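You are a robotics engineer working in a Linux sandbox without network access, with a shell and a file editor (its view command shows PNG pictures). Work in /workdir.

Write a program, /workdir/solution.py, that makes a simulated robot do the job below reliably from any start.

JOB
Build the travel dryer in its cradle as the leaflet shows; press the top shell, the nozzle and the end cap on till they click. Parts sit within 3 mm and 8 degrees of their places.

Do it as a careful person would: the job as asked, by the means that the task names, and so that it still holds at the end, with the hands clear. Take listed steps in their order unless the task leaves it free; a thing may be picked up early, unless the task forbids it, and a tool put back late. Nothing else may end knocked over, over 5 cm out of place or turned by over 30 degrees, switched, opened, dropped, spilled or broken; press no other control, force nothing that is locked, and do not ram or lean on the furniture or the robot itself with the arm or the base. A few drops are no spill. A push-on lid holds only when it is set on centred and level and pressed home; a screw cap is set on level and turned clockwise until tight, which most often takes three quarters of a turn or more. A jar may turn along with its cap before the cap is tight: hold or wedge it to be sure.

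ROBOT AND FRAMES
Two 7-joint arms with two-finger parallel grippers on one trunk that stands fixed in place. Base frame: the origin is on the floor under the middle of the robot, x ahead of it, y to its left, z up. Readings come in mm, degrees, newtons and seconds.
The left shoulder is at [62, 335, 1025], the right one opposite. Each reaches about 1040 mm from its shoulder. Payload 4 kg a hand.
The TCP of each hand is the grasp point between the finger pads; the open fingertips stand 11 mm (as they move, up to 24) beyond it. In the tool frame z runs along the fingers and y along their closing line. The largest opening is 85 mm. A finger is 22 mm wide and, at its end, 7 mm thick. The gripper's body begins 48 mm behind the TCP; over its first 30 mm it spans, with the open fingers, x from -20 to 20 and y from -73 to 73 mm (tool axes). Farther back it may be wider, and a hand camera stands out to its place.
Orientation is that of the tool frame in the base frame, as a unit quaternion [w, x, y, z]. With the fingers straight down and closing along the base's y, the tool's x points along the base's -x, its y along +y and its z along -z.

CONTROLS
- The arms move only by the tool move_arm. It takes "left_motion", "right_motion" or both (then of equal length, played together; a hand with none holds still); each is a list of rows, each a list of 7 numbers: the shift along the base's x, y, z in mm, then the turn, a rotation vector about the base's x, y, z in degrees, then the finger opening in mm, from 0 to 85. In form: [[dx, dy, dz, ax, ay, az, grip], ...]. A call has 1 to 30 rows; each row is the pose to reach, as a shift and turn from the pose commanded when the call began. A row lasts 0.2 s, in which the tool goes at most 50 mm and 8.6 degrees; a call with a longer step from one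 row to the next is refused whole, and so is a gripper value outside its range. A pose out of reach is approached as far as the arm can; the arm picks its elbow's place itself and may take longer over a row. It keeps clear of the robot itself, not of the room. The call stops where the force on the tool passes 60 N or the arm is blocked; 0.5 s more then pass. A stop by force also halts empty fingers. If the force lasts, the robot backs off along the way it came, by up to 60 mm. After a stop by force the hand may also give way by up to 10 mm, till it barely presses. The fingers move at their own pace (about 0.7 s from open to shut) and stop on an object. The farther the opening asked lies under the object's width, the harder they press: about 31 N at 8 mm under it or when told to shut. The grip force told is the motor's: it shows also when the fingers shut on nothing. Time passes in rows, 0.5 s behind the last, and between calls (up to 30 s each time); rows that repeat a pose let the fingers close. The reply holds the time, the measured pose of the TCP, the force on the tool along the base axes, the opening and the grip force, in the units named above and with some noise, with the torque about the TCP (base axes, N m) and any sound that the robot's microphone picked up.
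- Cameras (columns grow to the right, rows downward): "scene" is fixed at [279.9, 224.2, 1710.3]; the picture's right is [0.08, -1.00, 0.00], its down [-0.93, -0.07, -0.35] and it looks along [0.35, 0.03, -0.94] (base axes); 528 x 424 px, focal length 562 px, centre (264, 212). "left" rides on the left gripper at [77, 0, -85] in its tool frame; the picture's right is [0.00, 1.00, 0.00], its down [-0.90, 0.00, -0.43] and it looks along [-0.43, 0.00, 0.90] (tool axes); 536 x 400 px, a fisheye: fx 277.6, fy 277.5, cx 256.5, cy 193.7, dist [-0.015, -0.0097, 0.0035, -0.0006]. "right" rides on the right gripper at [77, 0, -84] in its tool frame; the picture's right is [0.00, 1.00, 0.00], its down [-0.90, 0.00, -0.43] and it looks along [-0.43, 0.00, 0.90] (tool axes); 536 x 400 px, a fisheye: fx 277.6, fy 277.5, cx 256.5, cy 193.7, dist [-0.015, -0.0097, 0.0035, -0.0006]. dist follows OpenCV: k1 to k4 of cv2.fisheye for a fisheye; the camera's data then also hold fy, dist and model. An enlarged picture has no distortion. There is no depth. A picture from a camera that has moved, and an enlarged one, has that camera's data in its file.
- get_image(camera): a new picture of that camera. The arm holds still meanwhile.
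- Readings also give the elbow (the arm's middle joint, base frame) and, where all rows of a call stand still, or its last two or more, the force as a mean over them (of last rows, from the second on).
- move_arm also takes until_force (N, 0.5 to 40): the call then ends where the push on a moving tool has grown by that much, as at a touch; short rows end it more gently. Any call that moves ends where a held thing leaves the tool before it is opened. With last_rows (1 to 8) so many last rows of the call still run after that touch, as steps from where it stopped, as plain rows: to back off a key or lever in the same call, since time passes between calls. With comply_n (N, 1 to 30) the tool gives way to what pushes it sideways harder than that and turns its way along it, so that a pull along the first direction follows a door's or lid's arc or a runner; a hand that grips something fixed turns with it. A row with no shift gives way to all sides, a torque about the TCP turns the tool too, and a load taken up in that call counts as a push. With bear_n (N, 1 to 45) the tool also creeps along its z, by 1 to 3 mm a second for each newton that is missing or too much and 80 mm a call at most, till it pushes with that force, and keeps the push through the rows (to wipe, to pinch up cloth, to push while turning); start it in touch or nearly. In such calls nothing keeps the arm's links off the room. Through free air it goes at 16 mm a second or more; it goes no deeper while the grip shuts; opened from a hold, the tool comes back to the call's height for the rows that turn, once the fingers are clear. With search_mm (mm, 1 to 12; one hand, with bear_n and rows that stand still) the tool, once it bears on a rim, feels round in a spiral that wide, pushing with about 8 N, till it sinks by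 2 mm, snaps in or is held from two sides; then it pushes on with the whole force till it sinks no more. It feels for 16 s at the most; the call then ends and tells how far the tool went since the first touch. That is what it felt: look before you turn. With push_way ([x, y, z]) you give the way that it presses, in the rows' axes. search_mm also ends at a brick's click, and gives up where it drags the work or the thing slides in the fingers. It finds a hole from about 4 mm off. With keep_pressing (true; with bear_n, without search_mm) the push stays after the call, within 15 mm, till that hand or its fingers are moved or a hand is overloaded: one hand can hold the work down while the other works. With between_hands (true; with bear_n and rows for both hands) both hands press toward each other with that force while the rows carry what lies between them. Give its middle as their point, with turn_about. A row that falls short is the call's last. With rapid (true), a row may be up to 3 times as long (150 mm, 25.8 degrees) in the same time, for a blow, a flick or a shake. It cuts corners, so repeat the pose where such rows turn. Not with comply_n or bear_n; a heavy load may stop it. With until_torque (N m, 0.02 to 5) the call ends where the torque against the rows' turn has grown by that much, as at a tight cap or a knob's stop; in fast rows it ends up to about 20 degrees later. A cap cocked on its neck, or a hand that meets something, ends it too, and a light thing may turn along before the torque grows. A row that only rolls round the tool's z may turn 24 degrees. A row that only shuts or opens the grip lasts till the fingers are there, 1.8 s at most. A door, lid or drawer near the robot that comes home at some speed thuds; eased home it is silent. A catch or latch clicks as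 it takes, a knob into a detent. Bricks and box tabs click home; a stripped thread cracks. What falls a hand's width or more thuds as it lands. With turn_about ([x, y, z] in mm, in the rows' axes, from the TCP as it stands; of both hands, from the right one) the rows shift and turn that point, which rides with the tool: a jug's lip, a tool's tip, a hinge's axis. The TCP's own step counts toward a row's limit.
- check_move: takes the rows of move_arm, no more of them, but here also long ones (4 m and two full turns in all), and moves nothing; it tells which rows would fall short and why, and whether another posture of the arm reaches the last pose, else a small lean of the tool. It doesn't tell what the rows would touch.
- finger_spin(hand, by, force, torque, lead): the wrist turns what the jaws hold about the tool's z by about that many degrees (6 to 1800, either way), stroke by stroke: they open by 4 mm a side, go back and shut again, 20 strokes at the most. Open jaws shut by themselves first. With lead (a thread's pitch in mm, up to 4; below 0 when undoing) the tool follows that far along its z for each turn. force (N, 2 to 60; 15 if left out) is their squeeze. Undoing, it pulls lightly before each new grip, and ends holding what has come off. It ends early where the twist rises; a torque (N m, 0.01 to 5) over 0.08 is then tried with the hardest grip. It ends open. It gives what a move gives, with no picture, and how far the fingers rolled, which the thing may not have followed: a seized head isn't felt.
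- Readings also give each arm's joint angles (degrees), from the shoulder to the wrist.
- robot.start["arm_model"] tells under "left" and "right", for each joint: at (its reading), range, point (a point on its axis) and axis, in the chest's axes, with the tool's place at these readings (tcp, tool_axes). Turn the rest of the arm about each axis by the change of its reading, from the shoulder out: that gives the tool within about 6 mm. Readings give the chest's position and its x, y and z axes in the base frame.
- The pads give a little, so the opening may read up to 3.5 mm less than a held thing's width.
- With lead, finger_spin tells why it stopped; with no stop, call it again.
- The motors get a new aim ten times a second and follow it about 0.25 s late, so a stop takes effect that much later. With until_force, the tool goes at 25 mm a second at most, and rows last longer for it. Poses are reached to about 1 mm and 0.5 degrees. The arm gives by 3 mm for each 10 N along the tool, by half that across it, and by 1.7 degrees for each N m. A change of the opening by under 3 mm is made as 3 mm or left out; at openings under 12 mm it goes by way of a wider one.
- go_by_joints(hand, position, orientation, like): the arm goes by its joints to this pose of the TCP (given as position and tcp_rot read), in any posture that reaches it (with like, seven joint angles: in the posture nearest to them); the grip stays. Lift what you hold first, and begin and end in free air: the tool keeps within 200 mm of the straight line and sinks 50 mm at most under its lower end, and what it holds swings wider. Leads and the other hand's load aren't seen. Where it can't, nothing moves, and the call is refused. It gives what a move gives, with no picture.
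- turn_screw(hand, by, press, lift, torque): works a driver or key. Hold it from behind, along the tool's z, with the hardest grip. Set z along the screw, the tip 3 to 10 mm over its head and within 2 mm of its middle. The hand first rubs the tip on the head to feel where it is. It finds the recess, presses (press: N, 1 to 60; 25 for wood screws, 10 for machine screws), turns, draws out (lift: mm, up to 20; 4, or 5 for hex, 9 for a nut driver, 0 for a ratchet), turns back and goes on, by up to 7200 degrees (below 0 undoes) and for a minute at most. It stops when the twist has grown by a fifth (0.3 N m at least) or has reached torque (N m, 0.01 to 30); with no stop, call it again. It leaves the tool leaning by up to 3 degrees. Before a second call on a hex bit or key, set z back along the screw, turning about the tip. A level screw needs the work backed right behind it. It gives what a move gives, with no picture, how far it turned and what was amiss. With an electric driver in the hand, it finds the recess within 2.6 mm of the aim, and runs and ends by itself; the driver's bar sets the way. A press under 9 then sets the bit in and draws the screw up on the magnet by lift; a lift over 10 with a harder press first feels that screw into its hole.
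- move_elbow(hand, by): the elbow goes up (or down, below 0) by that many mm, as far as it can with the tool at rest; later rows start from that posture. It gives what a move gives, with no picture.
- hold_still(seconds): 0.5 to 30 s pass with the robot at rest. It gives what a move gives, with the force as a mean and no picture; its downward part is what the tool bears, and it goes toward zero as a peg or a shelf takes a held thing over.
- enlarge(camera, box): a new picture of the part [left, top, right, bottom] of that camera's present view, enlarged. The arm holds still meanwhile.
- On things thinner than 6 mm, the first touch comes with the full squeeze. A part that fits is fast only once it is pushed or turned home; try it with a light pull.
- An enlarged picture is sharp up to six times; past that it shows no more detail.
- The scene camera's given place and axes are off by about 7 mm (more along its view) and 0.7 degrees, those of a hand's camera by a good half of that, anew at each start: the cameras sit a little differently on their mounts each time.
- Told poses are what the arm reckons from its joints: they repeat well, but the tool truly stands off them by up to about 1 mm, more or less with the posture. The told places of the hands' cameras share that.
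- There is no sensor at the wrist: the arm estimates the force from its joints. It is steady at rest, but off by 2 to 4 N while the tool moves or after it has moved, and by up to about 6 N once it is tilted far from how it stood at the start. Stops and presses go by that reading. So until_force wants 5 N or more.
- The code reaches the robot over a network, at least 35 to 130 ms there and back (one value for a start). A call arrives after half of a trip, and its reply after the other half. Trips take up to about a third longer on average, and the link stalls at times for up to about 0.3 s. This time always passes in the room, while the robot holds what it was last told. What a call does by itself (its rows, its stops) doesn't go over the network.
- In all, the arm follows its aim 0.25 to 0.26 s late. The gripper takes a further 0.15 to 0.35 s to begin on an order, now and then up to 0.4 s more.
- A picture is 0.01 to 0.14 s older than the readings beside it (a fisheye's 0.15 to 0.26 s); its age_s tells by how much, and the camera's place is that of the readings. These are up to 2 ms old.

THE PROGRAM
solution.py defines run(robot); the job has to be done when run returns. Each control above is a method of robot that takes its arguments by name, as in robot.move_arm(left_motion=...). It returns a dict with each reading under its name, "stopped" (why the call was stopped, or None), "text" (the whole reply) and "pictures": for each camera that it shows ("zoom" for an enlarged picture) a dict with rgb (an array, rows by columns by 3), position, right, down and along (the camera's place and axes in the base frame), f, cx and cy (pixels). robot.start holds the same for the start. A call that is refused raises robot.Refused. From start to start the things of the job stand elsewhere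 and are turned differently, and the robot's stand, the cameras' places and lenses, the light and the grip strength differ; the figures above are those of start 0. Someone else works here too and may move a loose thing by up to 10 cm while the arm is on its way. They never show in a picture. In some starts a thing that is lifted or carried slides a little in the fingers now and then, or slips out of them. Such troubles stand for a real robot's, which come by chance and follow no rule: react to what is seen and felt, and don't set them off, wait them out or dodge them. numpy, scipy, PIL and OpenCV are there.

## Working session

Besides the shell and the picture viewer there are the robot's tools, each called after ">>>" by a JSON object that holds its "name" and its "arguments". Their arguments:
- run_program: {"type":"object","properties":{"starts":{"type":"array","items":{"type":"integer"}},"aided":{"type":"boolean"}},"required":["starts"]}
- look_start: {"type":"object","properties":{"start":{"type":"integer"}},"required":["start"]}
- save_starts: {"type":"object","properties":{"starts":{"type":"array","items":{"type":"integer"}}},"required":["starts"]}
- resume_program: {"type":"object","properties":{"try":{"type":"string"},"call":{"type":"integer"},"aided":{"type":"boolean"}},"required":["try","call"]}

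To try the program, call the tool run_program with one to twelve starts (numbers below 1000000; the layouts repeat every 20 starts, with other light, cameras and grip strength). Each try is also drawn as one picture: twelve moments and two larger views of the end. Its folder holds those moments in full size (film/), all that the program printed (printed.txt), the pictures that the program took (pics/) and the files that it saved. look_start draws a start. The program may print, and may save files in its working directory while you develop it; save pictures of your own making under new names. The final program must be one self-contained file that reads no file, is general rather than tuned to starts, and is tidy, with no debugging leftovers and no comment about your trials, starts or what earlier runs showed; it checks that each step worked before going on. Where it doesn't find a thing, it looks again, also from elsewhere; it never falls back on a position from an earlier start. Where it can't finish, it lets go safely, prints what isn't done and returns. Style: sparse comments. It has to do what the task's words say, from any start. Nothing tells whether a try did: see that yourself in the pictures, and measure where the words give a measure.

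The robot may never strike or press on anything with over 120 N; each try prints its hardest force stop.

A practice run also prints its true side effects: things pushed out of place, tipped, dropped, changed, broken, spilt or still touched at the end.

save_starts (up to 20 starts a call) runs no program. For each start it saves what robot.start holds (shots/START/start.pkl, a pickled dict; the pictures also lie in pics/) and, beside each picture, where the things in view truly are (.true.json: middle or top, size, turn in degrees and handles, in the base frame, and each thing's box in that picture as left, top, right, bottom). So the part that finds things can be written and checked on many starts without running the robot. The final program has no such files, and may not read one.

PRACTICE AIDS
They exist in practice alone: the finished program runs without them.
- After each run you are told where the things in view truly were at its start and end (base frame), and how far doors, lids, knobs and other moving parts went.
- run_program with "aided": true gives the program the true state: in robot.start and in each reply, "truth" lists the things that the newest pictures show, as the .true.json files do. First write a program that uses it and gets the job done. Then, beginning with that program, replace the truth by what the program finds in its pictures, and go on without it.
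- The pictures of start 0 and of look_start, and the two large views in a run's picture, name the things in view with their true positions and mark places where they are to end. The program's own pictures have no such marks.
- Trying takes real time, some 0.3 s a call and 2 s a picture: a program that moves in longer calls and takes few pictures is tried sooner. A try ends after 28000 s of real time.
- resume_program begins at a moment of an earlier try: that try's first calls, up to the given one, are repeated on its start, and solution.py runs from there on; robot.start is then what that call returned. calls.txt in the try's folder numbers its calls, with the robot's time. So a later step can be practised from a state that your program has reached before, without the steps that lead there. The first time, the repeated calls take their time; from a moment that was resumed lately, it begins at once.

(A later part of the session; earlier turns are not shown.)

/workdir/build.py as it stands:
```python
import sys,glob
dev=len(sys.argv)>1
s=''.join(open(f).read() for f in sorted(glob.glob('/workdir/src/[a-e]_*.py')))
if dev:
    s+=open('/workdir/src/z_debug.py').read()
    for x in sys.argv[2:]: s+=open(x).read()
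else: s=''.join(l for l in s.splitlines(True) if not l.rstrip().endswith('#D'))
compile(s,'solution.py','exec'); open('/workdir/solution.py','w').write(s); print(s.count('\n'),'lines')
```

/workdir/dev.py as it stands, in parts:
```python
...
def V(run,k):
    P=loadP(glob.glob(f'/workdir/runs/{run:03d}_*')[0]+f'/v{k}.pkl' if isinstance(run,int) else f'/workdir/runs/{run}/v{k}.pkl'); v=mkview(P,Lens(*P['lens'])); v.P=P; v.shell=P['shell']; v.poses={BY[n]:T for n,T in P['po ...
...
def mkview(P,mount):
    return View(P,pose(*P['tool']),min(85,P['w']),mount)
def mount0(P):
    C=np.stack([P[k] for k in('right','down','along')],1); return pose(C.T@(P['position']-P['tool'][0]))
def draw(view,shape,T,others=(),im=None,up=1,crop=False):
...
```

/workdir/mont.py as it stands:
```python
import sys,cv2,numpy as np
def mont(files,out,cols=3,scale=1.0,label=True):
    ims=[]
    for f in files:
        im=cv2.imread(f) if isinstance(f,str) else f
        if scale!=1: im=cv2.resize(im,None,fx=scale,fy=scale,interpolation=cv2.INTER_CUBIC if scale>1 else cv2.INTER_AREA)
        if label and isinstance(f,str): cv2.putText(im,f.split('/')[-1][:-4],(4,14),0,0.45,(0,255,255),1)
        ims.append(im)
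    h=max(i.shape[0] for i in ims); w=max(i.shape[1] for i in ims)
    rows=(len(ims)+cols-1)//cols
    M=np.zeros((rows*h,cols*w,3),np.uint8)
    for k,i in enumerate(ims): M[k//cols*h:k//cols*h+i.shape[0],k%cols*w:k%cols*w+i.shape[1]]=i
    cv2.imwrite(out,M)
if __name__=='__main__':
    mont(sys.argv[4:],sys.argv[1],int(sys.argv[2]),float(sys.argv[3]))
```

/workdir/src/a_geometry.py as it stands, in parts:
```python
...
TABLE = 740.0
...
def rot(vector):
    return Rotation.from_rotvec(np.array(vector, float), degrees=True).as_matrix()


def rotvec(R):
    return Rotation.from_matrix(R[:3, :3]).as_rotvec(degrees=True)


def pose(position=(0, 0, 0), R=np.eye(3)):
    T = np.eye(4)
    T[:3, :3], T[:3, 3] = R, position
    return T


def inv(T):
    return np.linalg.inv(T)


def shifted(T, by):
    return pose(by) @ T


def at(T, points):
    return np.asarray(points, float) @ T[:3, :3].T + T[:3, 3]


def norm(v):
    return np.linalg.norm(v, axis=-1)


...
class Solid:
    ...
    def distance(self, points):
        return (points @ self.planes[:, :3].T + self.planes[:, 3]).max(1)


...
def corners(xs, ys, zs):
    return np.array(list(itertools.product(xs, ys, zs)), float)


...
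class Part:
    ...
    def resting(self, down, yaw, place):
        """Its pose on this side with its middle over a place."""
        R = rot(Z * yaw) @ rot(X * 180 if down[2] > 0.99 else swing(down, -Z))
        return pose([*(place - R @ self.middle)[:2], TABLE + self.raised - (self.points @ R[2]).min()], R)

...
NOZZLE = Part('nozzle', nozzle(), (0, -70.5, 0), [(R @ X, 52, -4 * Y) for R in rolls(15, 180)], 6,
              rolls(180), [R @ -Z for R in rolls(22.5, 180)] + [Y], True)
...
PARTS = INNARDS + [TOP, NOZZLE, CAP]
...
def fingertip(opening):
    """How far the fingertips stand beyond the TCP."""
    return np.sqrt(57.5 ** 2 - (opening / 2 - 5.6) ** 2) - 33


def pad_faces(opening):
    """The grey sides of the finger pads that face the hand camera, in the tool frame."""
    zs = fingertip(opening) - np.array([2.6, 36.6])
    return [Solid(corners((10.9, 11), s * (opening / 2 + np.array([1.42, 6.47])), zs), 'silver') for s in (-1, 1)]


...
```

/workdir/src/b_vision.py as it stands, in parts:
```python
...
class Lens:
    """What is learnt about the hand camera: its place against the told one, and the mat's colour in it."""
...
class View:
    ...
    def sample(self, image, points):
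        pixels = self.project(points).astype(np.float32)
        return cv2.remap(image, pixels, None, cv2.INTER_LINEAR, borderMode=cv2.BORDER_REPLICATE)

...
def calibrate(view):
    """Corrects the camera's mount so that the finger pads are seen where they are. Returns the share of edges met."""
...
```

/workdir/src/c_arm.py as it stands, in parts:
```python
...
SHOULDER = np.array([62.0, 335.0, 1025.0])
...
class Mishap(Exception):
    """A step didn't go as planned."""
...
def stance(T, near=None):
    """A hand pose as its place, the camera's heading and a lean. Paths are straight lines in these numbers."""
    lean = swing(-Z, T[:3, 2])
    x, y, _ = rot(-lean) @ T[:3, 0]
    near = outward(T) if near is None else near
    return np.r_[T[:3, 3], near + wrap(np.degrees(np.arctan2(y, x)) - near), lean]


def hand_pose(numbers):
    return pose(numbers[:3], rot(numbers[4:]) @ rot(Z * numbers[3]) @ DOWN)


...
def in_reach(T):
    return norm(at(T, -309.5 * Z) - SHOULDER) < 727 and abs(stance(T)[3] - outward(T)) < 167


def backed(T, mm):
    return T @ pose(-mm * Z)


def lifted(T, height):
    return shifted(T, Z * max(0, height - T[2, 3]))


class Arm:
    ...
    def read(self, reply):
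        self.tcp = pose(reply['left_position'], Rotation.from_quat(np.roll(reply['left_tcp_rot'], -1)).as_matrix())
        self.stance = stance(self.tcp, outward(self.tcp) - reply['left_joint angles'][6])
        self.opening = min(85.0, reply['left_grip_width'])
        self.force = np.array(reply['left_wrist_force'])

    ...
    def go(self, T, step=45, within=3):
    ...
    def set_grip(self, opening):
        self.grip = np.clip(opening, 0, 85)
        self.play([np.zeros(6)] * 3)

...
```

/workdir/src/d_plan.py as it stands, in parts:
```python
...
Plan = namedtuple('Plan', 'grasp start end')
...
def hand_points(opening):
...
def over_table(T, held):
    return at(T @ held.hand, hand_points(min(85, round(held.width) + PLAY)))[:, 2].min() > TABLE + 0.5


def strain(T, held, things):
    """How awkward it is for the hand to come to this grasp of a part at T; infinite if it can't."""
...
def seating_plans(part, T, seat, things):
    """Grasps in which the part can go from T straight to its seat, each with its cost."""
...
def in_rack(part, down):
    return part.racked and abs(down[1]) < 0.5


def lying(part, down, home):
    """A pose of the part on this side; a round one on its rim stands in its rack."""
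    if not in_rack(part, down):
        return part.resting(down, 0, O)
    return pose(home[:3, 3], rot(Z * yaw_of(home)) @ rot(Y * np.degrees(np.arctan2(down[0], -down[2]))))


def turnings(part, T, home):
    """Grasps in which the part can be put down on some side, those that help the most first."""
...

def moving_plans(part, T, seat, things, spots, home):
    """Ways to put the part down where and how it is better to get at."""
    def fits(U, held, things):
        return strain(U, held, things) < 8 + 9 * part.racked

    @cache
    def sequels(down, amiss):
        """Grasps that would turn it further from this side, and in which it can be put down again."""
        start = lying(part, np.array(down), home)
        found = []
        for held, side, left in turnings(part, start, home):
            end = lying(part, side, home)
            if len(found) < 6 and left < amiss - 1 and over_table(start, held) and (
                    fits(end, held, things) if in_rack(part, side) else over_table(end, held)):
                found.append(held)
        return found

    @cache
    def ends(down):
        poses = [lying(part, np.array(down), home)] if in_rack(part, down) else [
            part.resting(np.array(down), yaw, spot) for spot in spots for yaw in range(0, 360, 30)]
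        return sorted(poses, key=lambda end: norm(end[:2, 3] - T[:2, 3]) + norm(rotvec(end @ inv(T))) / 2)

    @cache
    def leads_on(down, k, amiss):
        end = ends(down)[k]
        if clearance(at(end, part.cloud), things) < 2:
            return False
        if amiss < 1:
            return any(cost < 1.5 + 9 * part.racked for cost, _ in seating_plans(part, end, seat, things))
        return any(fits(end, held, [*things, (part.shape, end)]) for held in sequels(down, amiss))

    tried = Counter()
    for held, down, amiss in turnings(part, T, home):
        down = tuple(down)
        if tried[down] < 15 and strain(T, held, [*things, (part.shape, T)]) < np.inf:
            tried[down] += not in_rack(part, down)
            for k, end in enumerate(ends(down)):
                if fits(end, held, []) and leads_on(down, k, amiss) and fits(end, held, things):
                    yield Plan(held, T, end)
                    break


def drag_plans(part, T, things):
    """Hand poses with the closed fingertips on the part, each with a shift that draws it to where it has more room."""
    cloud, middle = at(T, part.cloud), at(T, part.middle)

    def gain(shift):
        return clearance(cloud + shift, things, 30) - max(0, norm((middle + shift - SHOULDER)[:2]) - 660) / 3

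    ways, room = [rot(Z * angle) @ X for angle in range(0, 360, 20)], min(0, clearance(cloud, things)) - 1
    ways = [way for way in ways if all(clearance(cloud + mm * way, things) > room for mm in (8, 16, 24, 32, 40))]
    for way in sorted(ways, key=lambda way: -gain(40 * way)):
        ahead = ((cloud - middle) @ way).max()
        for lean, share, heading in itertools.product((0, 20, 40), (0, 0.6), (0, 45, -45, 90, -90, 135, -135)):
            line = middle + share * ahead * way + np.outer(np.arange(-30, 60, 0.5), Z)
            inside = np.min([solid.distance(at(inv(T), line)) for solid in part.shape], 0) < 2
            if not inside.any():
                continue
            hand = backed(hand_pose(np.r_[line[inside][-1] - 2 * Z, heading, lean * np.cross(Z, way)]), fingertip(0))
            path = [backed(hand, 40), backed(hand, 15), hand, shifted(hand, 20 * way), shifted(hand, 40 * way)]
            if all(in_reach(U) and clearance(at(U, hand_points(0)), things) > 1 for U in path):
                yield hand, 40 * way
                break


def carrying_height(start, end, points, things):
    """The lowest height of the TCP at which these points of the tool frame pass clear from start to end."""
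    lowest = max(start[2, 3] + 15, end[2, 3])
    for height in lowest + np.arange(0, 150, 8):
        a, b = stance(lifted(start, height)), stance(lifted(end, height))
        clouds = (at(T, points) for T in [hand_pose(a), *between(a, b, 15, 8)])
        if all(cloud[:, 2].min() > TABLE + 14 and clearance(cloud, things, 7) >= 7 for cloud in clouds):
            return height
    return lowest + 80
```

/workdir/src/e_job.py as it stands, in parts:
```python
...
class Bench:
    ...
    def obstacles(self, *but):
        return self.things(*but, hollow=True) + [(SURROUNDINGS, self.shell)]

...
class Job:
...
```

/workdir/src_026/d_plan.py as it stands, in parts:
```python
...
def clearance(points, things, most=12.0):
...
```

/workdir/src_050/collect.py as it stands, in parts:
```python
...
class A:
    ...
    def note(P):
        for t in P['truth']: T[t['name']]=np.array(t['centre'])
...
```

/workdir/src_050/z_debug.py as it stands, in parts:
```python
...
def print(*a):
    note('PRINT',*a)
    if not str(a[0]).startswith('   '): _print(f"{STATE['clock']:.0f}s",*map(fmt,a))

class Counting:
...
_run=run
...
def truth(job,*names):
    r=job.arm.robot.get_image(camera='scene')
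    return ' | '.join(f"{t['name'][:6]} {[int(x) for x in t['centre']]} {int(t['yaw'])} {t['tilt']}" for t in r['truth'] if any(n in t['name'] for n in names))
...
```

```bash
cd /workdir && python3 - <<'E'
s=open('src/d_plan.py').read()
a=s.index("def moving_plans("); b=s.index("def drag_plans("); c=s.index("def carrying_height(")
s=s[:a]+'''def moving_plans(part, T, seat, things, spots, home):
    """Ways to put the part down where and how it is better to get at."""
    def fits(U, held, things):
        return strain(U, held, things) < 8 + 9 * part.racked

    @cache
    def ends(down):
        if in_rack(part, down):
            poses = [lying(part, down, home @ pose(R=rot(Z * yaw))) for yaw in (0, 180) if not (yaw and part is NOZZLE)]
        else:
            poses = [part.resting(np.array(down), yaw, spot) for spot in spots for yaw in range(0, 360, 30)]
        return sorted(poses, key=lambda end: norm(end[:2, 3] - T[:2, 3]) + norm(rotvec(end @ inv(T))) / 2)

    @cache
    def sequels(down, amiss):
        """Grasps that would turn it further from this side, and in which it can be put down again."""
        start, found = lying(part, np.array(down), home), []
        for held, side, left in turnings(part, start, home):
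            if len(found) < 6 and left < amiss - 1 and over_table(start, held) and over_table(lying(part, side, home), held):
                if not in_rack(part, side) or any(fits(end, held, things) for end in ends(tuple(side))):
                    found.append(held)
        return found

    @cache
    def leads_on(down, k, amiss):
        end = ends(down)[k]
        if clearance(at(end, part.cloud), things) < 2:
            return False
        if amiss < 1:
            return any(cost < 1.5 + 9 * part.racked for cost, _ in seating_plans(part, end, seat, things))
        return any(fits(end, held, [*things, (part.shape, end)]) for held in sequels(down, amiss))

    tried = Counter()
    for held, down, amiss in turnings(part, T, home):
        down = tuple(down)
        if tried[down] < 15 and strain(T, held, [*things, (part.shape, T)]) < np.inf:
            tried[down] += not in_rack(part, down)
            for k, end in enumerate(ends(down)):
                if fits(end, held, []) and leads_on(down, k, amiss) and fits(end, held, things):
                    yield Plan(held, T, end)
                    break


def drag_plans(part, T, things):
    """Hand poses with the closed fingertips on the part, each with a shift that draws it to where it has more room."""
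    cloud, middle = at(T, part.cloud), at(T, part.middle)

    def gain(shift):
        return clearance(cloud + shift, things, 30) - max(0, norm((middle + shift - SHOULDER)[:2]) - 660) / 3

    ways, room = [rot(Z * angle) @ X for angle in range(0, 360, 20)], min(0, clearance(cloud, things)) - 1
    leans = [O] + [rot(Z * angle) @ X * lean for lean in (15, 30, 45) for angle in range(0, 360, 45)]
    ways = [way for way in ways if all(clearance(cloud + mm * way, things) > room for mm in (8, 16, 24, 32, 40))]
    for way in sorted(ways, key=lambda way: -gain(40 * way)):
        ahead = ((cloud - middle) @ way).max()
        for lean, share, heading in itertools.product(leans, (0, 0.6), (0, 45, -45, 90, -90, 135, -135)):
            line = middle + share * ahead * way + np.outer(np.arange(-30, 60, 0.5), Z)
            inside = np.min([solid.distance(at(inv(T), line)) for solid in part.shape], 0) < 2
            if not inside.any():
                continue
            hand = backed(hand_pose(np.r_[line[inside][-1] - 2 * Z, heading, lean]), fingertip(0))
            path = [hand, backed(hand, 15), backed(hand, 40), shifted(hand, 20 * way), shifted(hand, 40 * way)]
            if all(in_reach(U) and clearance(at(U, hand_points(0)), things) > 1 for U in path):
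                yield hand, 40 * way
                break


'''+s[c:]
open('src/d_plan.py','w').write(s)
E
cat > xd.py <<'E'

import random
def run(robot):
    R=random.Random(int(abs(robot.start['left_position'][0]*10+robot.start['pictures']['scene']['position'][0]*100)))
    todo=R.sample(DROPPABLE,NDROP); carry0=Job.carry; note('will drop',todo)
    def carry(self,part,held,T):
        if part not in todo: return carry0(self,part,held,T)
        todo.remove(part); arm,hand=self.arm,T@inv(held)
        points=np.vstack([hand_points(round(arm.opening)),at(held,part.cloud)])
        h=carrying_height(arm.tcp,hand,points,self.bench.obstacles()); a,b=stance(lifted(arm.tcp,h)),stance(lifted(hand,h))
        f=R.random(); arm.go(hand_pose(a),30); arm.go(hand_pose(a+(b-a)*f),30)
        g=arm.grip; arm.set_grip(arm.opening+5); arm.set_grip(g)
        note('DROP',part,f,truth(self,part.name.split()[-1]))
        raise Mishap('it slipped from the fingers')
    Job.carry=carry
    _run(Counting(robot))
DROPPABLE=PARTS; NDROP=2
E
(OMP_NUM_THREADS=1 timeout 1200 python3 tp.py 2 150 r > tp2.txt 2>&1 &); (OMP_NUM_THREADS=1 timeout 1200 python3 tp.py 1 200 > tp1.txt 2>&1 &); sleep 45; cat tp1.txt tp2.txt; python3 build.py dev xd.py; grep -h "left the tool" runs/041_*/log.txt | cut -c1-200
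```

```text
041_start3 cold shot button [0. 1. 0.] [-77. -14. -35.] 4 drag move seat 3 s
041_start28 cold shot button [0. 1. 0.] [ 64.  14. -35.] 19 drag move move seat 3 s
041_start22 mouth grille [-0. -1. -0.] [-40. -10. -43.] 4 STUCK 8 s
041_start28 mouth grille [0. 1. 0.] [-70.  40. -43.] 2 drag move seat 7 s
1679 lines
274s c209 p39   ! stopped in row 4 (left hand): the held thing left the tool; the commanded pose is now the measured one  [703.2 86.6 843.4 -2.1] 26.8 
274s c224 p29   ! stopped in row 14 (left hand): the held thing left the tool; the commanded pose is now the measured one  [670.1 240.4 839.7 -44.8] 20.9 
275s c210 p36   ! stopped in row 8 (left hand): the held thing left the tool; the commanded pose is now the measured one  [626.9 316.6 840.6 11.7] 12.9 
```

>>> {"name": "run_program", "arguments": {"starts": [40,41,42,44,46,49,50,51,52,53,57,59], "aided": true}}

```text
start 40: the program ran to its end; ended at 714 s after 580 calls; force stops 0; side effects: none; picture: runs/053_start40/film.png
truly, at the start (base frame, mm): heater middle [750.0, 412.0, 760.0], turned -168.0 degrees; fan motor middle [773.0, 499.0, 760.0], turned -85.0 degrees; mouth grille middle [682.0, 420.0, 761.0], turned 0.0 degrees; intake screen middle [682.0, 500.0, 764.0], turned 0.0 degrees; cold shot button middle [608.0, -9.0, 750.0], turned -133.0 degrees; switch block middle [567.0, 216.0, 750.0], turned 95.0 degrees; capacitor middle [568.0, 270.0, 750.0], turned -33.0 degrees; cord inlet middle [803.0, 296.0, 750.0], turned 40.0 degrees; top shell middle [713.0, 110.0, 763.0], turned -100.0 degrees; slim nozzle middle [596.0, 410.0, 766.0], turned 90.0 degrees; end cap middle [595.0, 511.0, 769.0], turned 180.0 degrees; new fan middle [668.0,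 -53.0, 752.0], turned -90.0 degrees; filter cap middle [728.0, -188.0, 884.0], turned -25.0 degrees
truly, at the end (base frame, mm): heater middle [743.0, 272.0, 786.0], turned -87.0 degrees; fan motor middle [744.0, 319.0, 786.0], turned -91.0 degrees; mouth grille middle [743.0, 239.0, 786.0], turned -1.0 degrees; intake screen middle [743.0, 347.0, 786.0], turned 0.0 degrees; cold shot button middle [694.0, 183.0, 746.0], turned -90.0 degrees; switch block middle [672.0, 300.0, 785.0], turned -90.0 degrees; capacitor middle [568.0, 270.0, 750.0], turned -33.0 degrees; cord inlet middle [803.0, 296.0, 750.0], turned 40.0 degrees; top shell middle [713.0, 110.0, 763.0], turned -100.0 degrees; slim nozzle middle [596.0, 410.0, 766.0], turned 90.0 degrees; end cap middle [595.0, 511.0, 769.0], turned 180.0 degrees; bottom shell middle [690.0, 292.0, 771.0], turned -90.0 degrees; travel dryer leaflet middle [933.0, 301.0, 873.0], turned -90.0 degrees; new fan middle [668.0, -53.0, 752.0], turned -90.0 degrees; blow-dryer body middle [749.0, -142.0, 813.0], turned -25.0 degrees; filter cap middle [728.0, -188.0, 884.0], turned -25.0 degrees
86s mouth grille: it slipped from the fingers; trying again
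201s switch block: it slipped from the fingers; trying again
232s switch block: it is not between the fingers as it should be; trying again
302s cold shot button: it slipped from the fingers; trying again
378s cold shot button: the hand fell short (out of reach); trying again
711s Giving up: the cold shot button will not go into its place. Not done: cold shot button, cord inlet, capacitor, top shell, nozzle, end cap

start 41: the program ran to its end; ended at 1882 s after 669 calls; force stops 0; side effects: none; picture: runs/053_start41/film.png
truly, at the start (base frame, mm): heater middle [756.0, 403.0, 760.0], turned -159.0 degrees; fan motor middle [790.0, 475.0, 760.0], turned -79.0 degrees; mouth grille middle [682.0, 370.0, 761.0], turned 0.0 degrees; intake screen middle [682.0, 450.0, 764.0], turned 0.0 degrees; cold shot button middle [615.0, -80.0, 750.0], turned -176.0 degrees; switch block middle [559.0, 145.0, 750.0], turned 84.0 degrees; capacitor middle [620.0, -14.0, 750.0], turned -62.0 degrees; cord inlet middle [583.0, 61.0, 750.0], turned 150.0 degrees; top shell middle [730.0, 48.0, 763.0], turned -90.0 degrees; slim nozzle middle [596.0, 360.0, 766.0], turned 90.0 degrees; end cap middle [595.0, 461.0, 769.0], turned 180.0 degrees; bottom shell middle [690.0, 243.0, 771.0], turned -90.0 degrees; filter cap middle [728.0, -238.0, 884.0], turned -25.0 degrees; new fan middle [668.0, -103.0, 752.0], turned -90.0 degrees; blow-dryer body middle [749.0, -192.0, 813.0], turned -25.0 degrees
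truly, at the end (base frame, mm): heater middle [756.0, 403.0, 760.0], turned -159.0 degrees; fan motor middle [790.0, 475.0, 760.0], turned -79.0 degrees; mouth grille middle [743.0, 217.0, 789.0], turned 177.0 degrees; intake screen middle [743.0, 297.0, 786.0], turned -2.0 degrees; cold shot button middle [557.0, -149.0, 750.0], turned -176.0 degrees; switch block middle [559.0, 145.0, 750.0], turned 84.0 degrees; capacitor middle [620.0, -14.0, 750.0], turned -62.0 degrees; cord inlet middle [583.0, 61.0, 750.0], turned 150.0 degrees; top shell middle [730.0, 48.0, 763.0], turned -90.0 degrees; slim nozzle middle [596.0, 360.0, 766.0], turned 90.0 degrees; end cap middle [596.0, 463.0, 769.0], turned 154.0 degrees; new fan middle [668.0, -103.0, 752.0], turned -90.0 degrees; filter cap middle [728.0, -239.0, 884.0], turned -25.0 degrees; blow-dryer body middle [749.0, -193.0, 813.0], turned -25.0 degrees; scrap tray middle [758.0, -368.0, 753.0], turned -90.0 degrees; dryer repair leaflet middle [935.0, -238.0, 873.0], turned -90.0 degrees
150s mouth grille: it slipped from the fingers; trying again
370s mouth grille: it is not between the fingers as it should be; trying again
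410s mouth grille: it is not between the fingers as it should be; trying again
560s mouth grille: it is not between the fingers as it should be; trying again
599s mouth grille: it is not between the fingers as it should be; trying again
637s mouth grille: it is not between the fingers as it should be; trying again
796s mouth grille: it is not between the fingers as it should be; trying again
828s mouth grille: it is not between the fingers as it should be; trying again
1075s mouth grille: it is not between the fingers as it should be; trying again
1466s mouth grille: it is not between the fingers as it should be; trying again
1615s mouth grille: it is not between the fingers as it should be; trying again
1634s mouth grille: it is not between the fingers as it should be; trying again
1648s mouth grille: it is not between the fingers as it should be; trying again
1880s mouth grille: it is not between the fingers as it should be; trying again
1880s Giving up: the mouth grille will not go into its place. Not done: mouth grille, heater, fan motor, switch block, cold shot button, cord inlet, capacitor, top shell, nozzle, end cap

start 42: the program ran to its end; ended at 1208 s after 523 calls; force stops 0; side effects: none; picture: runs/053_start42/film.png
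truly, at the start (base frame, mm): heater middle [757.0, 365.0, 760.0], turned 176.0 degrees; fan motor middle [825.0, 482.0, 760.0], turned -107.0 degrees; mouth grille middle [682.0, 370.0, 761.0], turned 0.0 degrees; intake screen middle [682.0, 450.0, 764.0], turned 0.0 degrees; cold shot button middle [579.0, -29.0, 750.0], turned -77.0 degrees; switch block middle [570.0, 87.0, 750.0], turned 125.0 degrees; capacitor middle [554.0, 234.0, 750.0], turned 53.0 degrees; cord inlet middle [818.0, 235.0, 750.0], turned -66.0 degrees; top shell middle [731.0, 69.0, 763.0], turned -86.0 degrees; slim nozzle middle [596.0, 360.0, 766.0], turned 90.0 degrees; end cap middle [595.0, 461.0, 769.0], turned 180.0 degrees; bottom shell middle [690.0, 243.0, 771.0], turned -90.0 degrees
truly, at the end (base frame, mm): heater middle [743.0, 221.0, 786.0], turned -104.0 degrees; fan motor middle [743.0, 268.0, 786.0], turned -85.0 degrees; mouth grille middle [743.0, 190.0, 786.0], turned 0.0 degrees; intake screen middle [743.0, 297.0, 786.0], turned -1.0 degrees; cold shot button middle [700.0, 250.0, 785.0], turned -90.0 degrees; switch block middle [671.0, 250.0, 785.0], turned -90.0 degrees; capacitor middle [642.0, 256.0, 785.0], turned 90.0 degrees; cord inlet middle [619.0, 256.0, 785.0], turned -91.0 degrees; top shell middle [690.0, 242.0, 801.0], turned -90.0 degrees; slim nozzle middle [743.0, 156.0, 786.0], turned 179.0 degrees; end cap middle [743.0, 316.0, 786.0], turned 179.0 degrees; bottom shell middle [690.0, 242.0, 771.0], turned -90.0 degrees; travel dryer leaflet middle [944.0, 224.0, 873.0], turned -90.0 degrees; filter cap middle [728.0, -237.0, 884.0], turned -25.0 degrees
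253s switch block: the hand fell short (out of reach); trying again
327s switch block: it slipped from the fingers; trying again
416s cord inlet: it slipped from the fingers; trying again

start 44: the program ran to its end; ended at 919 s after 572 calls; force stops 0; side effects: none; picture: runs/053_start44/film.png
truly, at the start (base frame, mm): heater middle [781.0, 482.0, 760.0], turned 179.0 degrees; fan motor middle [836.0, 578.0, 760.0], turned -118.0 degrees; mouth grille middle [682.0, 470.0, 761.0], turned 0.0 degrees; intake screen middle [682.0, 550.0, 764.0], turned 0.0 degrees; cold shot button middle [683.0, 255.0, 750.0], turned -94.0 degrees; switch block middle [577.0, 178.0, 750.0], turned -156.0 degrees; capacitor middle [613.0, 116.0, 750.0], turned 12.0 degrees; cord inlet middle [559.0, 314.0, 750.0], turned 19.0 degrees; top shell middle [730.0, 148.0, 763.0], turned -90.0 degrees; slim nozzle middle [596.0, 460.0, 766.0], turned 90.0 degrees; end cap middle [595.0, 561.0, 769.0], turned 180.0 degrees; filter cap middle [728.0, -138.0, 884.0], turned -25.0 degrees; lint basket middle [728.0, -138.0, 883.0], turned -90.0 degrees; new fan middle [668.0, -3.0, 752.0], turned -90.0 degrees; bottom shell middle [690.0, 343.0, 771.0], turned -90.0 degrees
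truly, at the end (base frame, mm): heater middle [743.0, 322.0, 786.0], turned -101.0 degrees; fan motor middle [743.0, 368.0, 786.0], turned -99.0 degrees; mouth grille middle [743.0, 289.0, 786.0], turned 180.0 degrees; intake screen middle [743.0, 397.0, 785.0], turned -21.0 degrees; cold shot button middle [700.0, 350.0, 785.0], turned -91.0 degrees; switch block middle [672.0, 350.0, 785.0], turned -90.0 degrees; capacitor middle [641.0, 356.0, 785.0], turned 90.0 degrees; cord inlet middle [618.0, 356.0, 785.0], turned -90.0 degrees; top shell middle [690.0, 342.0, 801.0], turned -90.0 degrees; slim nozzle middle [743.0, 256.0, 786.0], turned 162.0 degrees; end cap middle [743.0, 416.0, 786.0], turned 178.0 degrees; bottom shell middle [690.0, 342.0, 771.0], turned -90.0 degrees; travel dryer leaflet middle [934.0, 325.0, 873.0], turned -91.0 degrees; new fan middle [668.0, -3.0, 752.0], turned -90.0 degrees; square lotion bottle middle [708.0, -433.0, 779.0], turned -82.0 degrees
69s intake screen: it slipped from the fingers; trying again
134s intake screen: it slipped from the fingers; trying again
215s mouth grille: it slipped from the fingers; trying again
366s mouth grille: the fingers met something on their way down; trying again
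552s switch block: it slipped from the fingers; trying again
784s nozzle: it slipped from the fingers; trying again

start 46: the program ran to its end; ended at 810 s after 546 calls; force stops 0; side effects: none; picture: runs/053_start46/film.png
truly, at the start (base frame, mm): heater middle [776.0, 420.0, 760.0], turned -174.0 degrees; fan motor middle [789.0, 495.0, 760.0], turned -135.0 degrees; mouth grille middle [682.0, 420.0, 761.0], turned 0.0 degrees; intake screen middle [682.0, 500.0, 764.0], turned 0.0 degrees; cold shot button middle [562.0, 160.0, 750.0], turned 40.0 degrees; switch block middle [552.0, 91.0, 750.0], turned 113.0 degrees; capacitor middle [604.0, 107.0, 750.0], turned -20.0 degrees; cord inlet middle [605.0, 37.0, 750.0], turned 83.0 degrees; top shell middle [730.0, 98.0, 763.0], turned -90.0 degrees; slim nozzle middle [596.0, 410.0, 766.0], turned 90.0 degrees; end cap middle [595.0, 511.0, 769.0], turned 180.0 degrees; bottom shell middle [690.0, 293.0, 771.0], turned -90.0 degrees; filter cap middle [728.0, -188.0, 884.0], turned -25.0 degrees
truly, at the end (base frame, mm): heater middle [743.0, 271.0, 786.0], turned -84.0 degrees; fan motor middle [743.0, 318.0, 786.0], turned -86.0 degrees; mouth grille middle [743.0, 239.0, 786.0], turned 0.0 degrees; intake screen middle [743.0, 347.0, 786.0], turned 1.0 degrees; cold shot button middle [700.0, 300.0, 785.0], turned -90.0 degrees; switch block middle [671.0, 300.0, 785.0], turned -90.0 degrees; capacitor middle [642.0, 306.0, 785.0], turned -90.0 degrees; cord inlet middle [619.0, 306.0, 785.0], turned -90.0 degrees; top shell middle [690.0, 292.0, 801.0], turned -90.0 degrees; slim nozzle middle [743.0, 206.0, 787.0], turned 164.0 degrees; end cap middle [743.0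, 366.0, 786.0], turned 179.0 degrees; bottom shell middle [690.0, 292.0, 771.0], turned -90.0 degrees; travel dryer leaflet middle [938.0, 335.0, 873.0], turned -92.0 degrees; little funnel middle [703.0, -416.0, 762.0], turned -90.0 degrees; new fan middle [668.0, -53.0, 752.0], turned -90.0 degrees
84s mouth grille: it slipped from the fingers; trying again
244s mouth grille: the fingers met something on their way down; trying again
424s cold shot button: it slipped from the fingers; trying again

start 49: the program ran to its end; ended at 650 s after 423 calls; force stops 0; side effects: none; picture: runs/053_start49/film.png
truly, at the start (base frame, mm): heater middle [787.0, 416.0, 760.0], turned 163.0 degrees; fan motor middle [775.0, 529.0, 760.0], turned -91.0 degrees; mouth grille middle [682.0, 420.0, 761.0], turned 0.0 degrees; intake screen middle [682.0, 500.0, 764.0], turned 0.0 degrees; cold shot button middle [560.0, 63.0, 750.0], turned -164.0 degrees; switch block middle [566.0, 343.0, 750.0], turned 122.0 degrees; capacitor middle [743.0, -5.0, 750.0], turned -83.0 degrees; cord inlet middle [608.0, 88.0, 750.0], turned 162.0 degrees; top shell middle [730.0, 98.0, 763.0], turned -90.0 degrees; slim nozzle middle [596.0, 410.0, 766.0], turned 90.0 degrees; end cap middle [595.0, 511.0, 769.0], turned 180.0 degrees; bottom shell middle [690.0, 293.0, 771.0], turned -90.0 degrees; new fan middle [668.0, -53.0, 752.0], turned -90.0 degrees; filter cap middle [728.0, -188.0, 884.0], turned -25.0 degrees; lint basket middle [728.0, -188.0, 883.0], turned -90.0 degrees; blow-dryer body middle [749.0, -142.0, 813.0], turned -25.0 degrees
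truly, at the end (base frame, mm): heater middle [743.0, 271.0, 786.0], turned 180.0 degrees; fan motor middle [743.0, 318.0, 786.0], turned -73.0 degrees; mouth grille middle [743.0, 240.0, 786.0], turned 4.0 degrees; intake screen middle [743.0, 347.0, 786.0], turned -180.0 degrees; cold shot button middle [700.0, 301.0, 785.0], turned -90.0 degrees; switch block middle [671.0, 300.0, 785.0], turned -90.0 degrees; capacitor middle [642.0, 306.0, 785.0], turned -90.0 degrees; cord inlet middle [618.0, 307.0, 785.0], turned -90.0 degrees; top shell middle [690.0, 293.0, 801.0], turned -90.0 degrees; slim nozzle middle [743.0, 206.0, 786.0], turned 160.0 degrees; end cap middle [743.0, 366.0, 786.0], turned 180.0 degrees; bottom shell middle [690.0, 292.0, 771.0], turned -90.0 degrees; travel dryer leaflet middle [933.0, 294.0, 873.0], turned -91.0 degrees; little funnel middle [703.0, -416.0, 762.0], turned -90.0 degrees
110s heater: it slipped from the fingers; trying again
399s top shell: it slipped from the fingers; trying again

start 50: the program ran to its end; ended at 19 s after 12 calls; force stops 0; side effects: none; picture: runs/053_start50/film.png
truly, at the start (base frame, mm): heater middle [784.0, 428.0, 760.0], turned 178.0 degrees; fan motor middle [770.0, 512.0, 760.0], turned -116.0 degrees; mouth grille middle [682.0, 420.0, 761.0], turned 0.0 degrees; intake screen middle [682.0, 500.0, 764.0], turned 0.0 degrees; cold shot button middle [697.0, 464.0, 750.0], turned -133.0 degrees; switch block middle [554.0, 260.0, 750.0], turned 174.0 degrees; capacitor middle [596.0, 186.0, 750.0], turned 82.0 degrees; cord inlet middle [584.0, -27.0, 750.0], turned 93.0 degrees; top shell middle [723.0, 79.0, 763.0], turned -86.0 degrees; slim nozzle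 middle [596.0, 410.0, 766.0], turned 90.0 degrees; end cap middle [595.0, 511.0, 769.0], turned 180.0 degrees; new fan middle [668.0, -53.0, 752.0], turned -90.0 degrees; filter cap middle [728.0, -188.0, 884.0], turned -25.0 degrees; lint basket middle [728.0, -188.0, 883.0], turned -90.0 degrees
truly, at the end (base frame, mm): heater middle [784.0, 428.0, 760.0], turned 178.0 degrees; fan motor middle [770.0, 512.0, 760.0], turned -116.0 degrees; mouth grille middle [682.0, 420.0, 761.0], turned 0.0 degrees; intake screen middle [682.0, 500.0, 764.0], turned 0.0 degrees; cold shot button middle [697.0, 464.0, 750.0], turned -133.0 degrees; switch block middle [554.0, 260.0, 750.0], turned 174.0 degrees; capacitor middle [596.0, 186.0, 750.0], turned 82.0 degrees; cord inlet middle [584.0, -27.0, 750.0], turned 93.0 degrees; top shell middle [723.0, 79.0, 763.0], turned -86.0 degrees; slim nozzle middle [596.0, 410.0, 766.0], turned 90.0 degrees; end cap middle [595.0, 511.0, 769.0], turned 180.0 degrees; new fan middle [668.0, -53.0, 752.0], turned -90.0 degrees; filter cap middle [728.0, -188.0, 884.0], turned -25.0 degrees; lint basket middle [728.0, -188.0, 883.0], turned -90.0 degrees; blow-dryer body middle [750.0, -142.0, 813.0], turned -25.0 degrees; bottom shell middle [690.0, 293.0, 771.0], turned -90.0 degrees
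17s Giving up: the bottom shell is not to be seen in its cradle. Not done: intake screen, mouth grille, heater, fan motor, switch block, cold shot button, cord inlet, capacitor, top shell, nozzle, end cap

start 51: the program ran to its end; ended at 21 s after 12 calls; force stops 0; side effects: none; picture: runs/053_start51/film.png
truly, at the start (base frame, mm): heater middle [791.0, 440.0, 760.0], turned 154.0 degrees; fan motor middle [754.0, 515.0, 760.0], turned -95.0 degrees; mouth grille middle [682.0, 420.0, 761.0], turned 0.0 degrees; intake screen middle [682.0, 500.0, 764.0], turned 0.0 degrees; cold shot button middle [608.0, 114.0, 750.0], turned 62.0 degrees; switch block middle [589.0, 179.0, 750.0], turned -169.0 degrees; capacitor middle [572.0, 332.0, 750.0], turned -86.0 degrees; cord inlet middle [577.0, 58.0, 750.0], turned 46.0 degrees; top shell middle [733.0, 107.0, 761.0], turned -4.0 degrees; slim nozzle middle [596.0, 410.0, 766.0], turned 90.0 degrees; end cap middle [595.0, 511.0, 769.0], turned 180.0 degrees; new fan middle [668.0, -53.0, 752.0], turned -90.0 degrees
truly, at the end (base frame, mm): heater middle [791.0, 440.0, 760.0], turned 154.0 degrees; fan motor middle [754.0, 515.0, 760.0], turned -95.0 degrees; mouth grille middle [682.0, 420.0, 761.0], turned 0.0 degrees; intake screen middle [682.0, 500.0, 764.0], turned 0.0 degrees; cold shot button middle [608.0, 114.0, 750.0], turned 62.0 degrees; switch block middle [589.0, 179.0, 750.0], turned -169.0 degrees; capacitor middle [572.0, 332.0, 750.0], turned -86.0 degrees; cord inlet middle [577.0, 58.0, 750.0], turned 46.0 degrees; top shell middle [733.0, 107.0, 761.0], turned -4.0 degrees; slim nozzle middle [596.0, 410.0, 766.0], turned 90.0 degrees; end cap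 middle [595.0, 511.0, 769.0], turned 180.0 degrees; new fan middle [668.0, -53.0, 752.0], turned -90.0 degrees; filter cap middle [728.0, -188.0, 884.0], turned -25.0 degrees; blow-dryer body middle [749.0, -142.0, 813.0], turned -25.0 degrees; bottom shell middle [690.0, 293.0, 771.0], turned -90.0 degrees; dryer repair leaflet middle [935.0, -188.0, 873.0], turned -90.0 degrees
19s Giving up: the bottom shell is not to be seen in its cradle. Not done: intake screen, mouth grille, heater, fan motor, switch block, cold shot button, cord inlet, capacitor, top shell, nozzle, end cap

start 52: the program ran to its end; ended at 623 s after 452 calls; force stops 0; side effects: none; picture: runs/053_start52/film.png
truly, at the start (base frame, mm): heater middle [796.0, 409.0, 760.0], turned -176.0 degrees; fan motor middle [760.0, 506.0, 760.0], turned -97.0 degrees; mouth grille middle [682.0, 420.0, 761.0], turned 0.0 degrees; intake screen middle [682.0, 500.0, 764.0], turned 0.0 degrees; cold shot button middle [554.0, 236.0, 750.0], turned 66.0 degrees; switch block middle [578.0, 84.0, 750.0], turned 167.0 degrees; capacitor middle [684.0, -3.0, 750.0], turned -129.0 degrees; cord inlet middle [739.0, -22.0, 750.0], turned -161.0 degrees; top shell middle [730.0, 98.0, 763.0], turned -90.0 degrees; slim nozzle middle [596.0, 410.0, 766.0], turned 90.0 degrees; end cap middle [595.0, 511.0, 769.0], turned 180.0 degrees; square lotion bottle middle [708.0, -483.0, 779.0], turned -82.0 degrees; little funnel middle [703.0, -416.0, 762.0], turned -90.0 degrees; kit caddy middle [738.0, -621.0, 754.0], turned -90.0 degrees; square spray bottle middle [788.0, -483.0, 779.0], turned -82.0 degrees; square shampoo bottle middle [788.0, -416.0, 779.0], turned -82.0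 degrees
truly, at the end (base frame, mm): heater middle [743.0, 272.0, 786.0], turned -110.0 degrees; fan motor middle [743.0, 318.0, 786.0], turned -100.0 degrees; mouth grille middle [743.0, 240.0, 786.0], turned 0.0 degrees; intake screen middle [743.0, 347.0, 786.0], turned -168.0 degrees; cold shot button middle [700.0, 300.0, 785.0], turned -90.0 degrees; switch block middle [671.0, 300.0, 785.0], turned -90.0 degrees; capacitor middle [641.0, 306.0, 785.0], turned 90.0 degrees; cord inlet middle [618.0, 307.0, 785.0], turned -90.0 degrees; top shell middle [690.0, 292.0, 801.0], turned -90.0 degrees; slim nozzle middle [744.0, 206.0, 785.0], turned 133.0 degrees; end cap middle [743.0, 366.0, 786.0], turned 179.0 degrees; bottom shell middle [690.0, 292.0, 771.0], turned -90.0 degrees; travel dryer leaflet middle [941.0, 305.0, 873.0], turned -90.0 degrees; little funnel middle [703.0, -416.0, 762.0], turned -90.0 degrees; new fan middle [668.0, -53.0, 752.0], turned -90.0 degrees
369s capacitor: it slipped from the fingers; trying again
475s top shell: it slipped from the fingers; trying again

start 53: the program ran to its end; ended at 1183 s after 530 calls; force stops 0; side effects: none; picture: runs/053_start53/film.png
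truly, at the start (base frame, mm): heater middle [780.0, 356.0, 760.0], turned -177.0 degrees; fan motor middle [772.0, 461.0, 760.0], turned -101.0 degrees; mouth grille middle [682.0, 370.0, 761.0], turned 0.0 degrees; intake screen middle [682.0, 450.0, 764.0], turned 0.0 degrees; cold shot button middle [564.0, 286.0, 750.0], turned -124.0 degrees; switch block middle [588.0, 77.0, 750.0], turned -46.0 degrees; capacitor middle [569.0, 196.0, 750.0], turned 32.0 degrees; cord inlet middle [618.0, -59.0, 750.0], turned -25.0 degrees; top shell middle [711.0, 70.0, 763.0], turned -89.0 degrees; slim nozzle middle [596.0, 360.0, 766.0], turned 90.0 degrees; end cap middle [595.0, 461.0, 769.0], turned 180.0 degrees
truly, at the end (base frame, mm): heater middle [743.0, 221.0, 786.0], turned -109.0 degrees; fan motor middle [744.0, 268.0, 786.0], turned -96.0 degrees; mouth grille middle [743.0, 189.0, 786.0], turned -1.0 degrees; intake screen middle [743.0, 297.0, 786.0], turned 0.0 degrees; cold shot button middle [700.0, 250.0, 785.0], turned -90.0 degrees; switch block middle [671.0, 250.0, 785.0], turned -90.0 degrees; capacitor middle [641.0, 257.0, 785.0], turned 90.0 degrees; cord inlet middle [619.0, 256.0, 785.0], turned -90.0 degrees; top shell middle [690.0, 242.0, 801.0], turned -90.0 degrees; slim nozzle middle [743.0, 156.0, 786.0], turned 4.0 degrees; end cap middle [743.0, 316.0, 786.0], turned 179.0 degrees; bottom shell middle [690.0, 242.0, 771.0], turned -90.0 degrees; travel dryer leaflet middle [937.0, 230.0, 873.0], turned -93.0 degrees; filter cap middle [728.0, -238.0, 884.0], turned -25.0 degrees
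68s intake screen: it slipped from the fingers; trying again
343s top shell: it slipped from the fingers; trying again

start 57: the program ran to its end; ended at 2466 s after 649 calls; force stops 0; side effects: none; picture: runs/053_start57/film.png
truly, at the start (base frame, mm): heater middle [776.0, 407.0, 760.0], turned -174.0 degrees; fan motor middle [748.0, 513.0, 760.0], turned -109.0 degrees; mouth grille middle [682.0, 420.0, 761.0], turned 0.0 degrees; intake screen middle [682.0, 500.0, 764.0], turned 0.0 degrees; cold shot button middle [577.0, 315.0, 750.0], turned -89.0 degrees; switch block middle [569.0, 230.0, 750.0], turned 105.0 degrees; capacitor middle [717.0, 448.0, 750.0], turned 174.0 degrees; cord inlet middle [558.0, 94.0, 750.0], turned -162.0 degrees; top shell middle [677.0, 88.0, 761.0], turned -89.0 degrees; slim nozzle middle [596.0, 410.0, 766.0], turned 90.0 degrees; end cap middle [595.0, 511.0, 769.0], turned 180.0 degrees; new fan middle [668.0, -53.0, 752.0], turned -90.0 degrees
truly, at the end (base frame, mm): heater middle [743.0, 272.0, 786.0], turned -106.0 degrees; fan motor middle [744.0, 319.0, 786.0], turned -98.0 degrees; mouth grille middle [743.0, 240.0, 786.0], turned 0.0 degrees; intake screen middle [743.0, 347.0, 786.0], turned 2.0 degrees; cold shot button middle [700.0, 301.0, 785.0], turned -90.0 degrees; switch block middle [672.0, 300.0, 785.0], turned -90.0 degrees; capacitor middle [642.0, 307.0, 785.0], turned 90.0 degrees; cord inlet middle [619.0, 307.0, 785.0], turned -90.0 degrees; top shell middle [677.0, 88.0, 761.0], turned -89.0 degrees; slim nozzle middle [596.0, 410.0, 766.0], turned 90.0 degrees; end cap middle [595.0, 511.0, 769.0], turned 180.0 degrees; bottom shell middle [690.0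, 293.0, 771.0], turned -90.0 degrees; travel dryer leaflet middle [935.0, 302.0, 873.0], turned -87.0 degrees; new fan middle [668.0, -53.0, 752.0], turned -90.0 degrees; little funnel middle [703.0, -416.0, 762.0], turned -90.0 degrees
67s intake screen: it slipped from the fingers; trying again
455s cold shot button: it is not between the fingers as it should be; trying again
520s capacitor: it slipped from the fingers; trying again
2434s Giving up: the cord inlet will not go into its place. Not done: cord inlet, top shell, nozzle, end cap

start 59: the program ran to its end; ended at 614 s after 441 calls; force stops 0; side effects: none; picture: runs/053_start59/film.png
truly, at the start (base frame, mm): heater middle [763.0, 409.0, 760.0], turned -174.0 degrees; fan motor middle [761.0, 521.0, 760.0], turned -140.0 degrees; mouth grille middle [682.0, 420.0, 761.0], turned 0.0 degrees; intake screen middle [682.0, 500.0, 764.0], turned 0.0 degrees; cold shot button middle [576.0, 327.0, 750.0], turned 91.0 degrees; switch block middle [580.0, 52.0, 750.0], turned 84.0 degrees; capacitor middle [558.0, -28.0, 750.0], turned 180.0 degrees; cord inlet middle [584.0, 100.0, 750.0], turned 126.0 degrees; top shell middle [706.0, 79.0, 763.0], turned 85.0 degrees; slim nozzle middle [596.0, 410.0, 766.0], turned 90.0 degrees; end cap middle [595.0, 511.0, 769.0], turned 180.0 degrees; new fan middle [668.0, -53.0, 752.0], turned -90.0 degrees
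truly, at the end (base frame, mm): heater middle [743.0, 271.0, 786.0], turned -87.0 degrees; fan motor middle [743.0, 318.0, 786.0], turned -89.0 degrees; mouth grille middle [743.0, 239.0, 786.0], turned 179.0 degrees; intake screen middle [743.0, 347.0, 786.0], turned -7.0 degrees; cold shot button middle [700.0, 300.0, 785.0], turned -90.0 degrees; switch block middle [671.0, 300.0, 785.0], turned -90.0 degrees; capacitor middle [642.0, 306.0, 785.0], turned -91.0 degrees; cord inlet middle [618.0, 307.0, 785.0], turned -90.0 degrees; top shell middle [690.0, 292.0, 801.0], turned -90.0 degrees; slim nozzle middle [743.0, 206.0, 786.0], turned 176.0 degrees; end cap middle [743.0, 366.0, 786.0], turned 180.0 degrees; bottom shell middle [690.0, 292.0, 771.0], turned -90.0 degrees; travel dryer leaflet middle [931.0, 315.0, 873.0], turned -91.0 degrees; little funnel middle [703.0, -416.0, 762.0], turned -90.0 degrees; new fan middle [668.0, -53.0, 752.0], turned -90.0 degrees
244s cord inlet: it slipped from the fingers; trying again
527s end cap: it slipped from the fingers; trying again
528s end cap: it slipped from the fingers; trying again
```

```bash
cd /workdir && cat tp1.txt tp2.txt | grep -aE "Counter|move move move move|drag drag drag"; cat runs/053_start5[01]/log.txt | cut -c1-200; cat > tc.py <<'E'
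exec(open('dev.py').read())
ims=[]
for run in ('053_start50','053_start51','053_start52'):
    for k in (1,2):
        v=V(run,k); L=Lens(mount0(v.P)); v=mkview(v.P,L)
        y=(300,420)[k-1]
        colours = v.sample(v.rgb, corners(range(560, 820, 8), range(y - 200, y + 200, 8), [TABLE])[None])[0]
        bl=colours[colours[:, 2] > 0.95 * colours[:, 0]]
        if len(bl): L.mat=np.median(bl,0)
        print(run,k,len(bl),L.mat,np.percentile(colours[:,2]/colours[:,0],[10,30,50,70,90]),calibrate(v))
        if k==1: ims.append(cv2.resize(draw(v,pad_faces(v.opening),v.tcp,None),(500,500)))
cv2.imwrite('v/q.png',np.hstack(ims))
E
python3 tc.py
```

```text
Counter({(2, 'seat'): 106, (1, 'seat'): 41, (3, 'seat'): 24, (4, 'seat'): 4, (1, 'STUCK'): 3, (5, 'seat'): 1})
Counter({(2, 'seat'): 76, (1, 'seat'): 53, (3, 'seat'): 20, (1, 'STUCK'): 1})
0s c0 p0 will drop [heater capacitor]
17s c10 p4 PRINT Giving up: the bottom shell is not to be seen in its cradle. Not done: intake screen, mouth grille, heater, fan motor, switch block, cold shot button, cord inlet, capacitor, top shell
0s c0 p0 will drop [end cap cold shot button]
19s c10 p4 PRINT Giving up: the bottom shell is not to be seen in its cradle. Not done: intake screen, mouth grille, heater, fan motor, switch block, cold shot button, cord inlet, capacitor, top shell
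053_start50 1 15 [ 62.14 102.75 120.83] [0.34 0.8  0.9  0.91 0.92] 0.9579787779111247
053_start50 2 29 [ 75.71 115.29 113.08] [0.41 0.73 0.89 0.91 0.93] 0.9627950597746613
053_start51 1 13 [75.8  83.81 86.15] [0.25 0.67 0.88 0.91 0.92] 0.9618641473487619
053_start51 2 16 [48.44 63.8  75.64] [0.34 0.72 0.88 0.91 0.92] 0.9255599565231895
053_start52 1 1111 [ 97.92 106.04 104.74] [0.34 0.91 1.06 1.07 1.08] 0.9563460364131587
053_start52 2 1114 [107.27 116.43 115.07] [0.42 0.89 1.06 1.07 1.08] 0.9854912380866191
```

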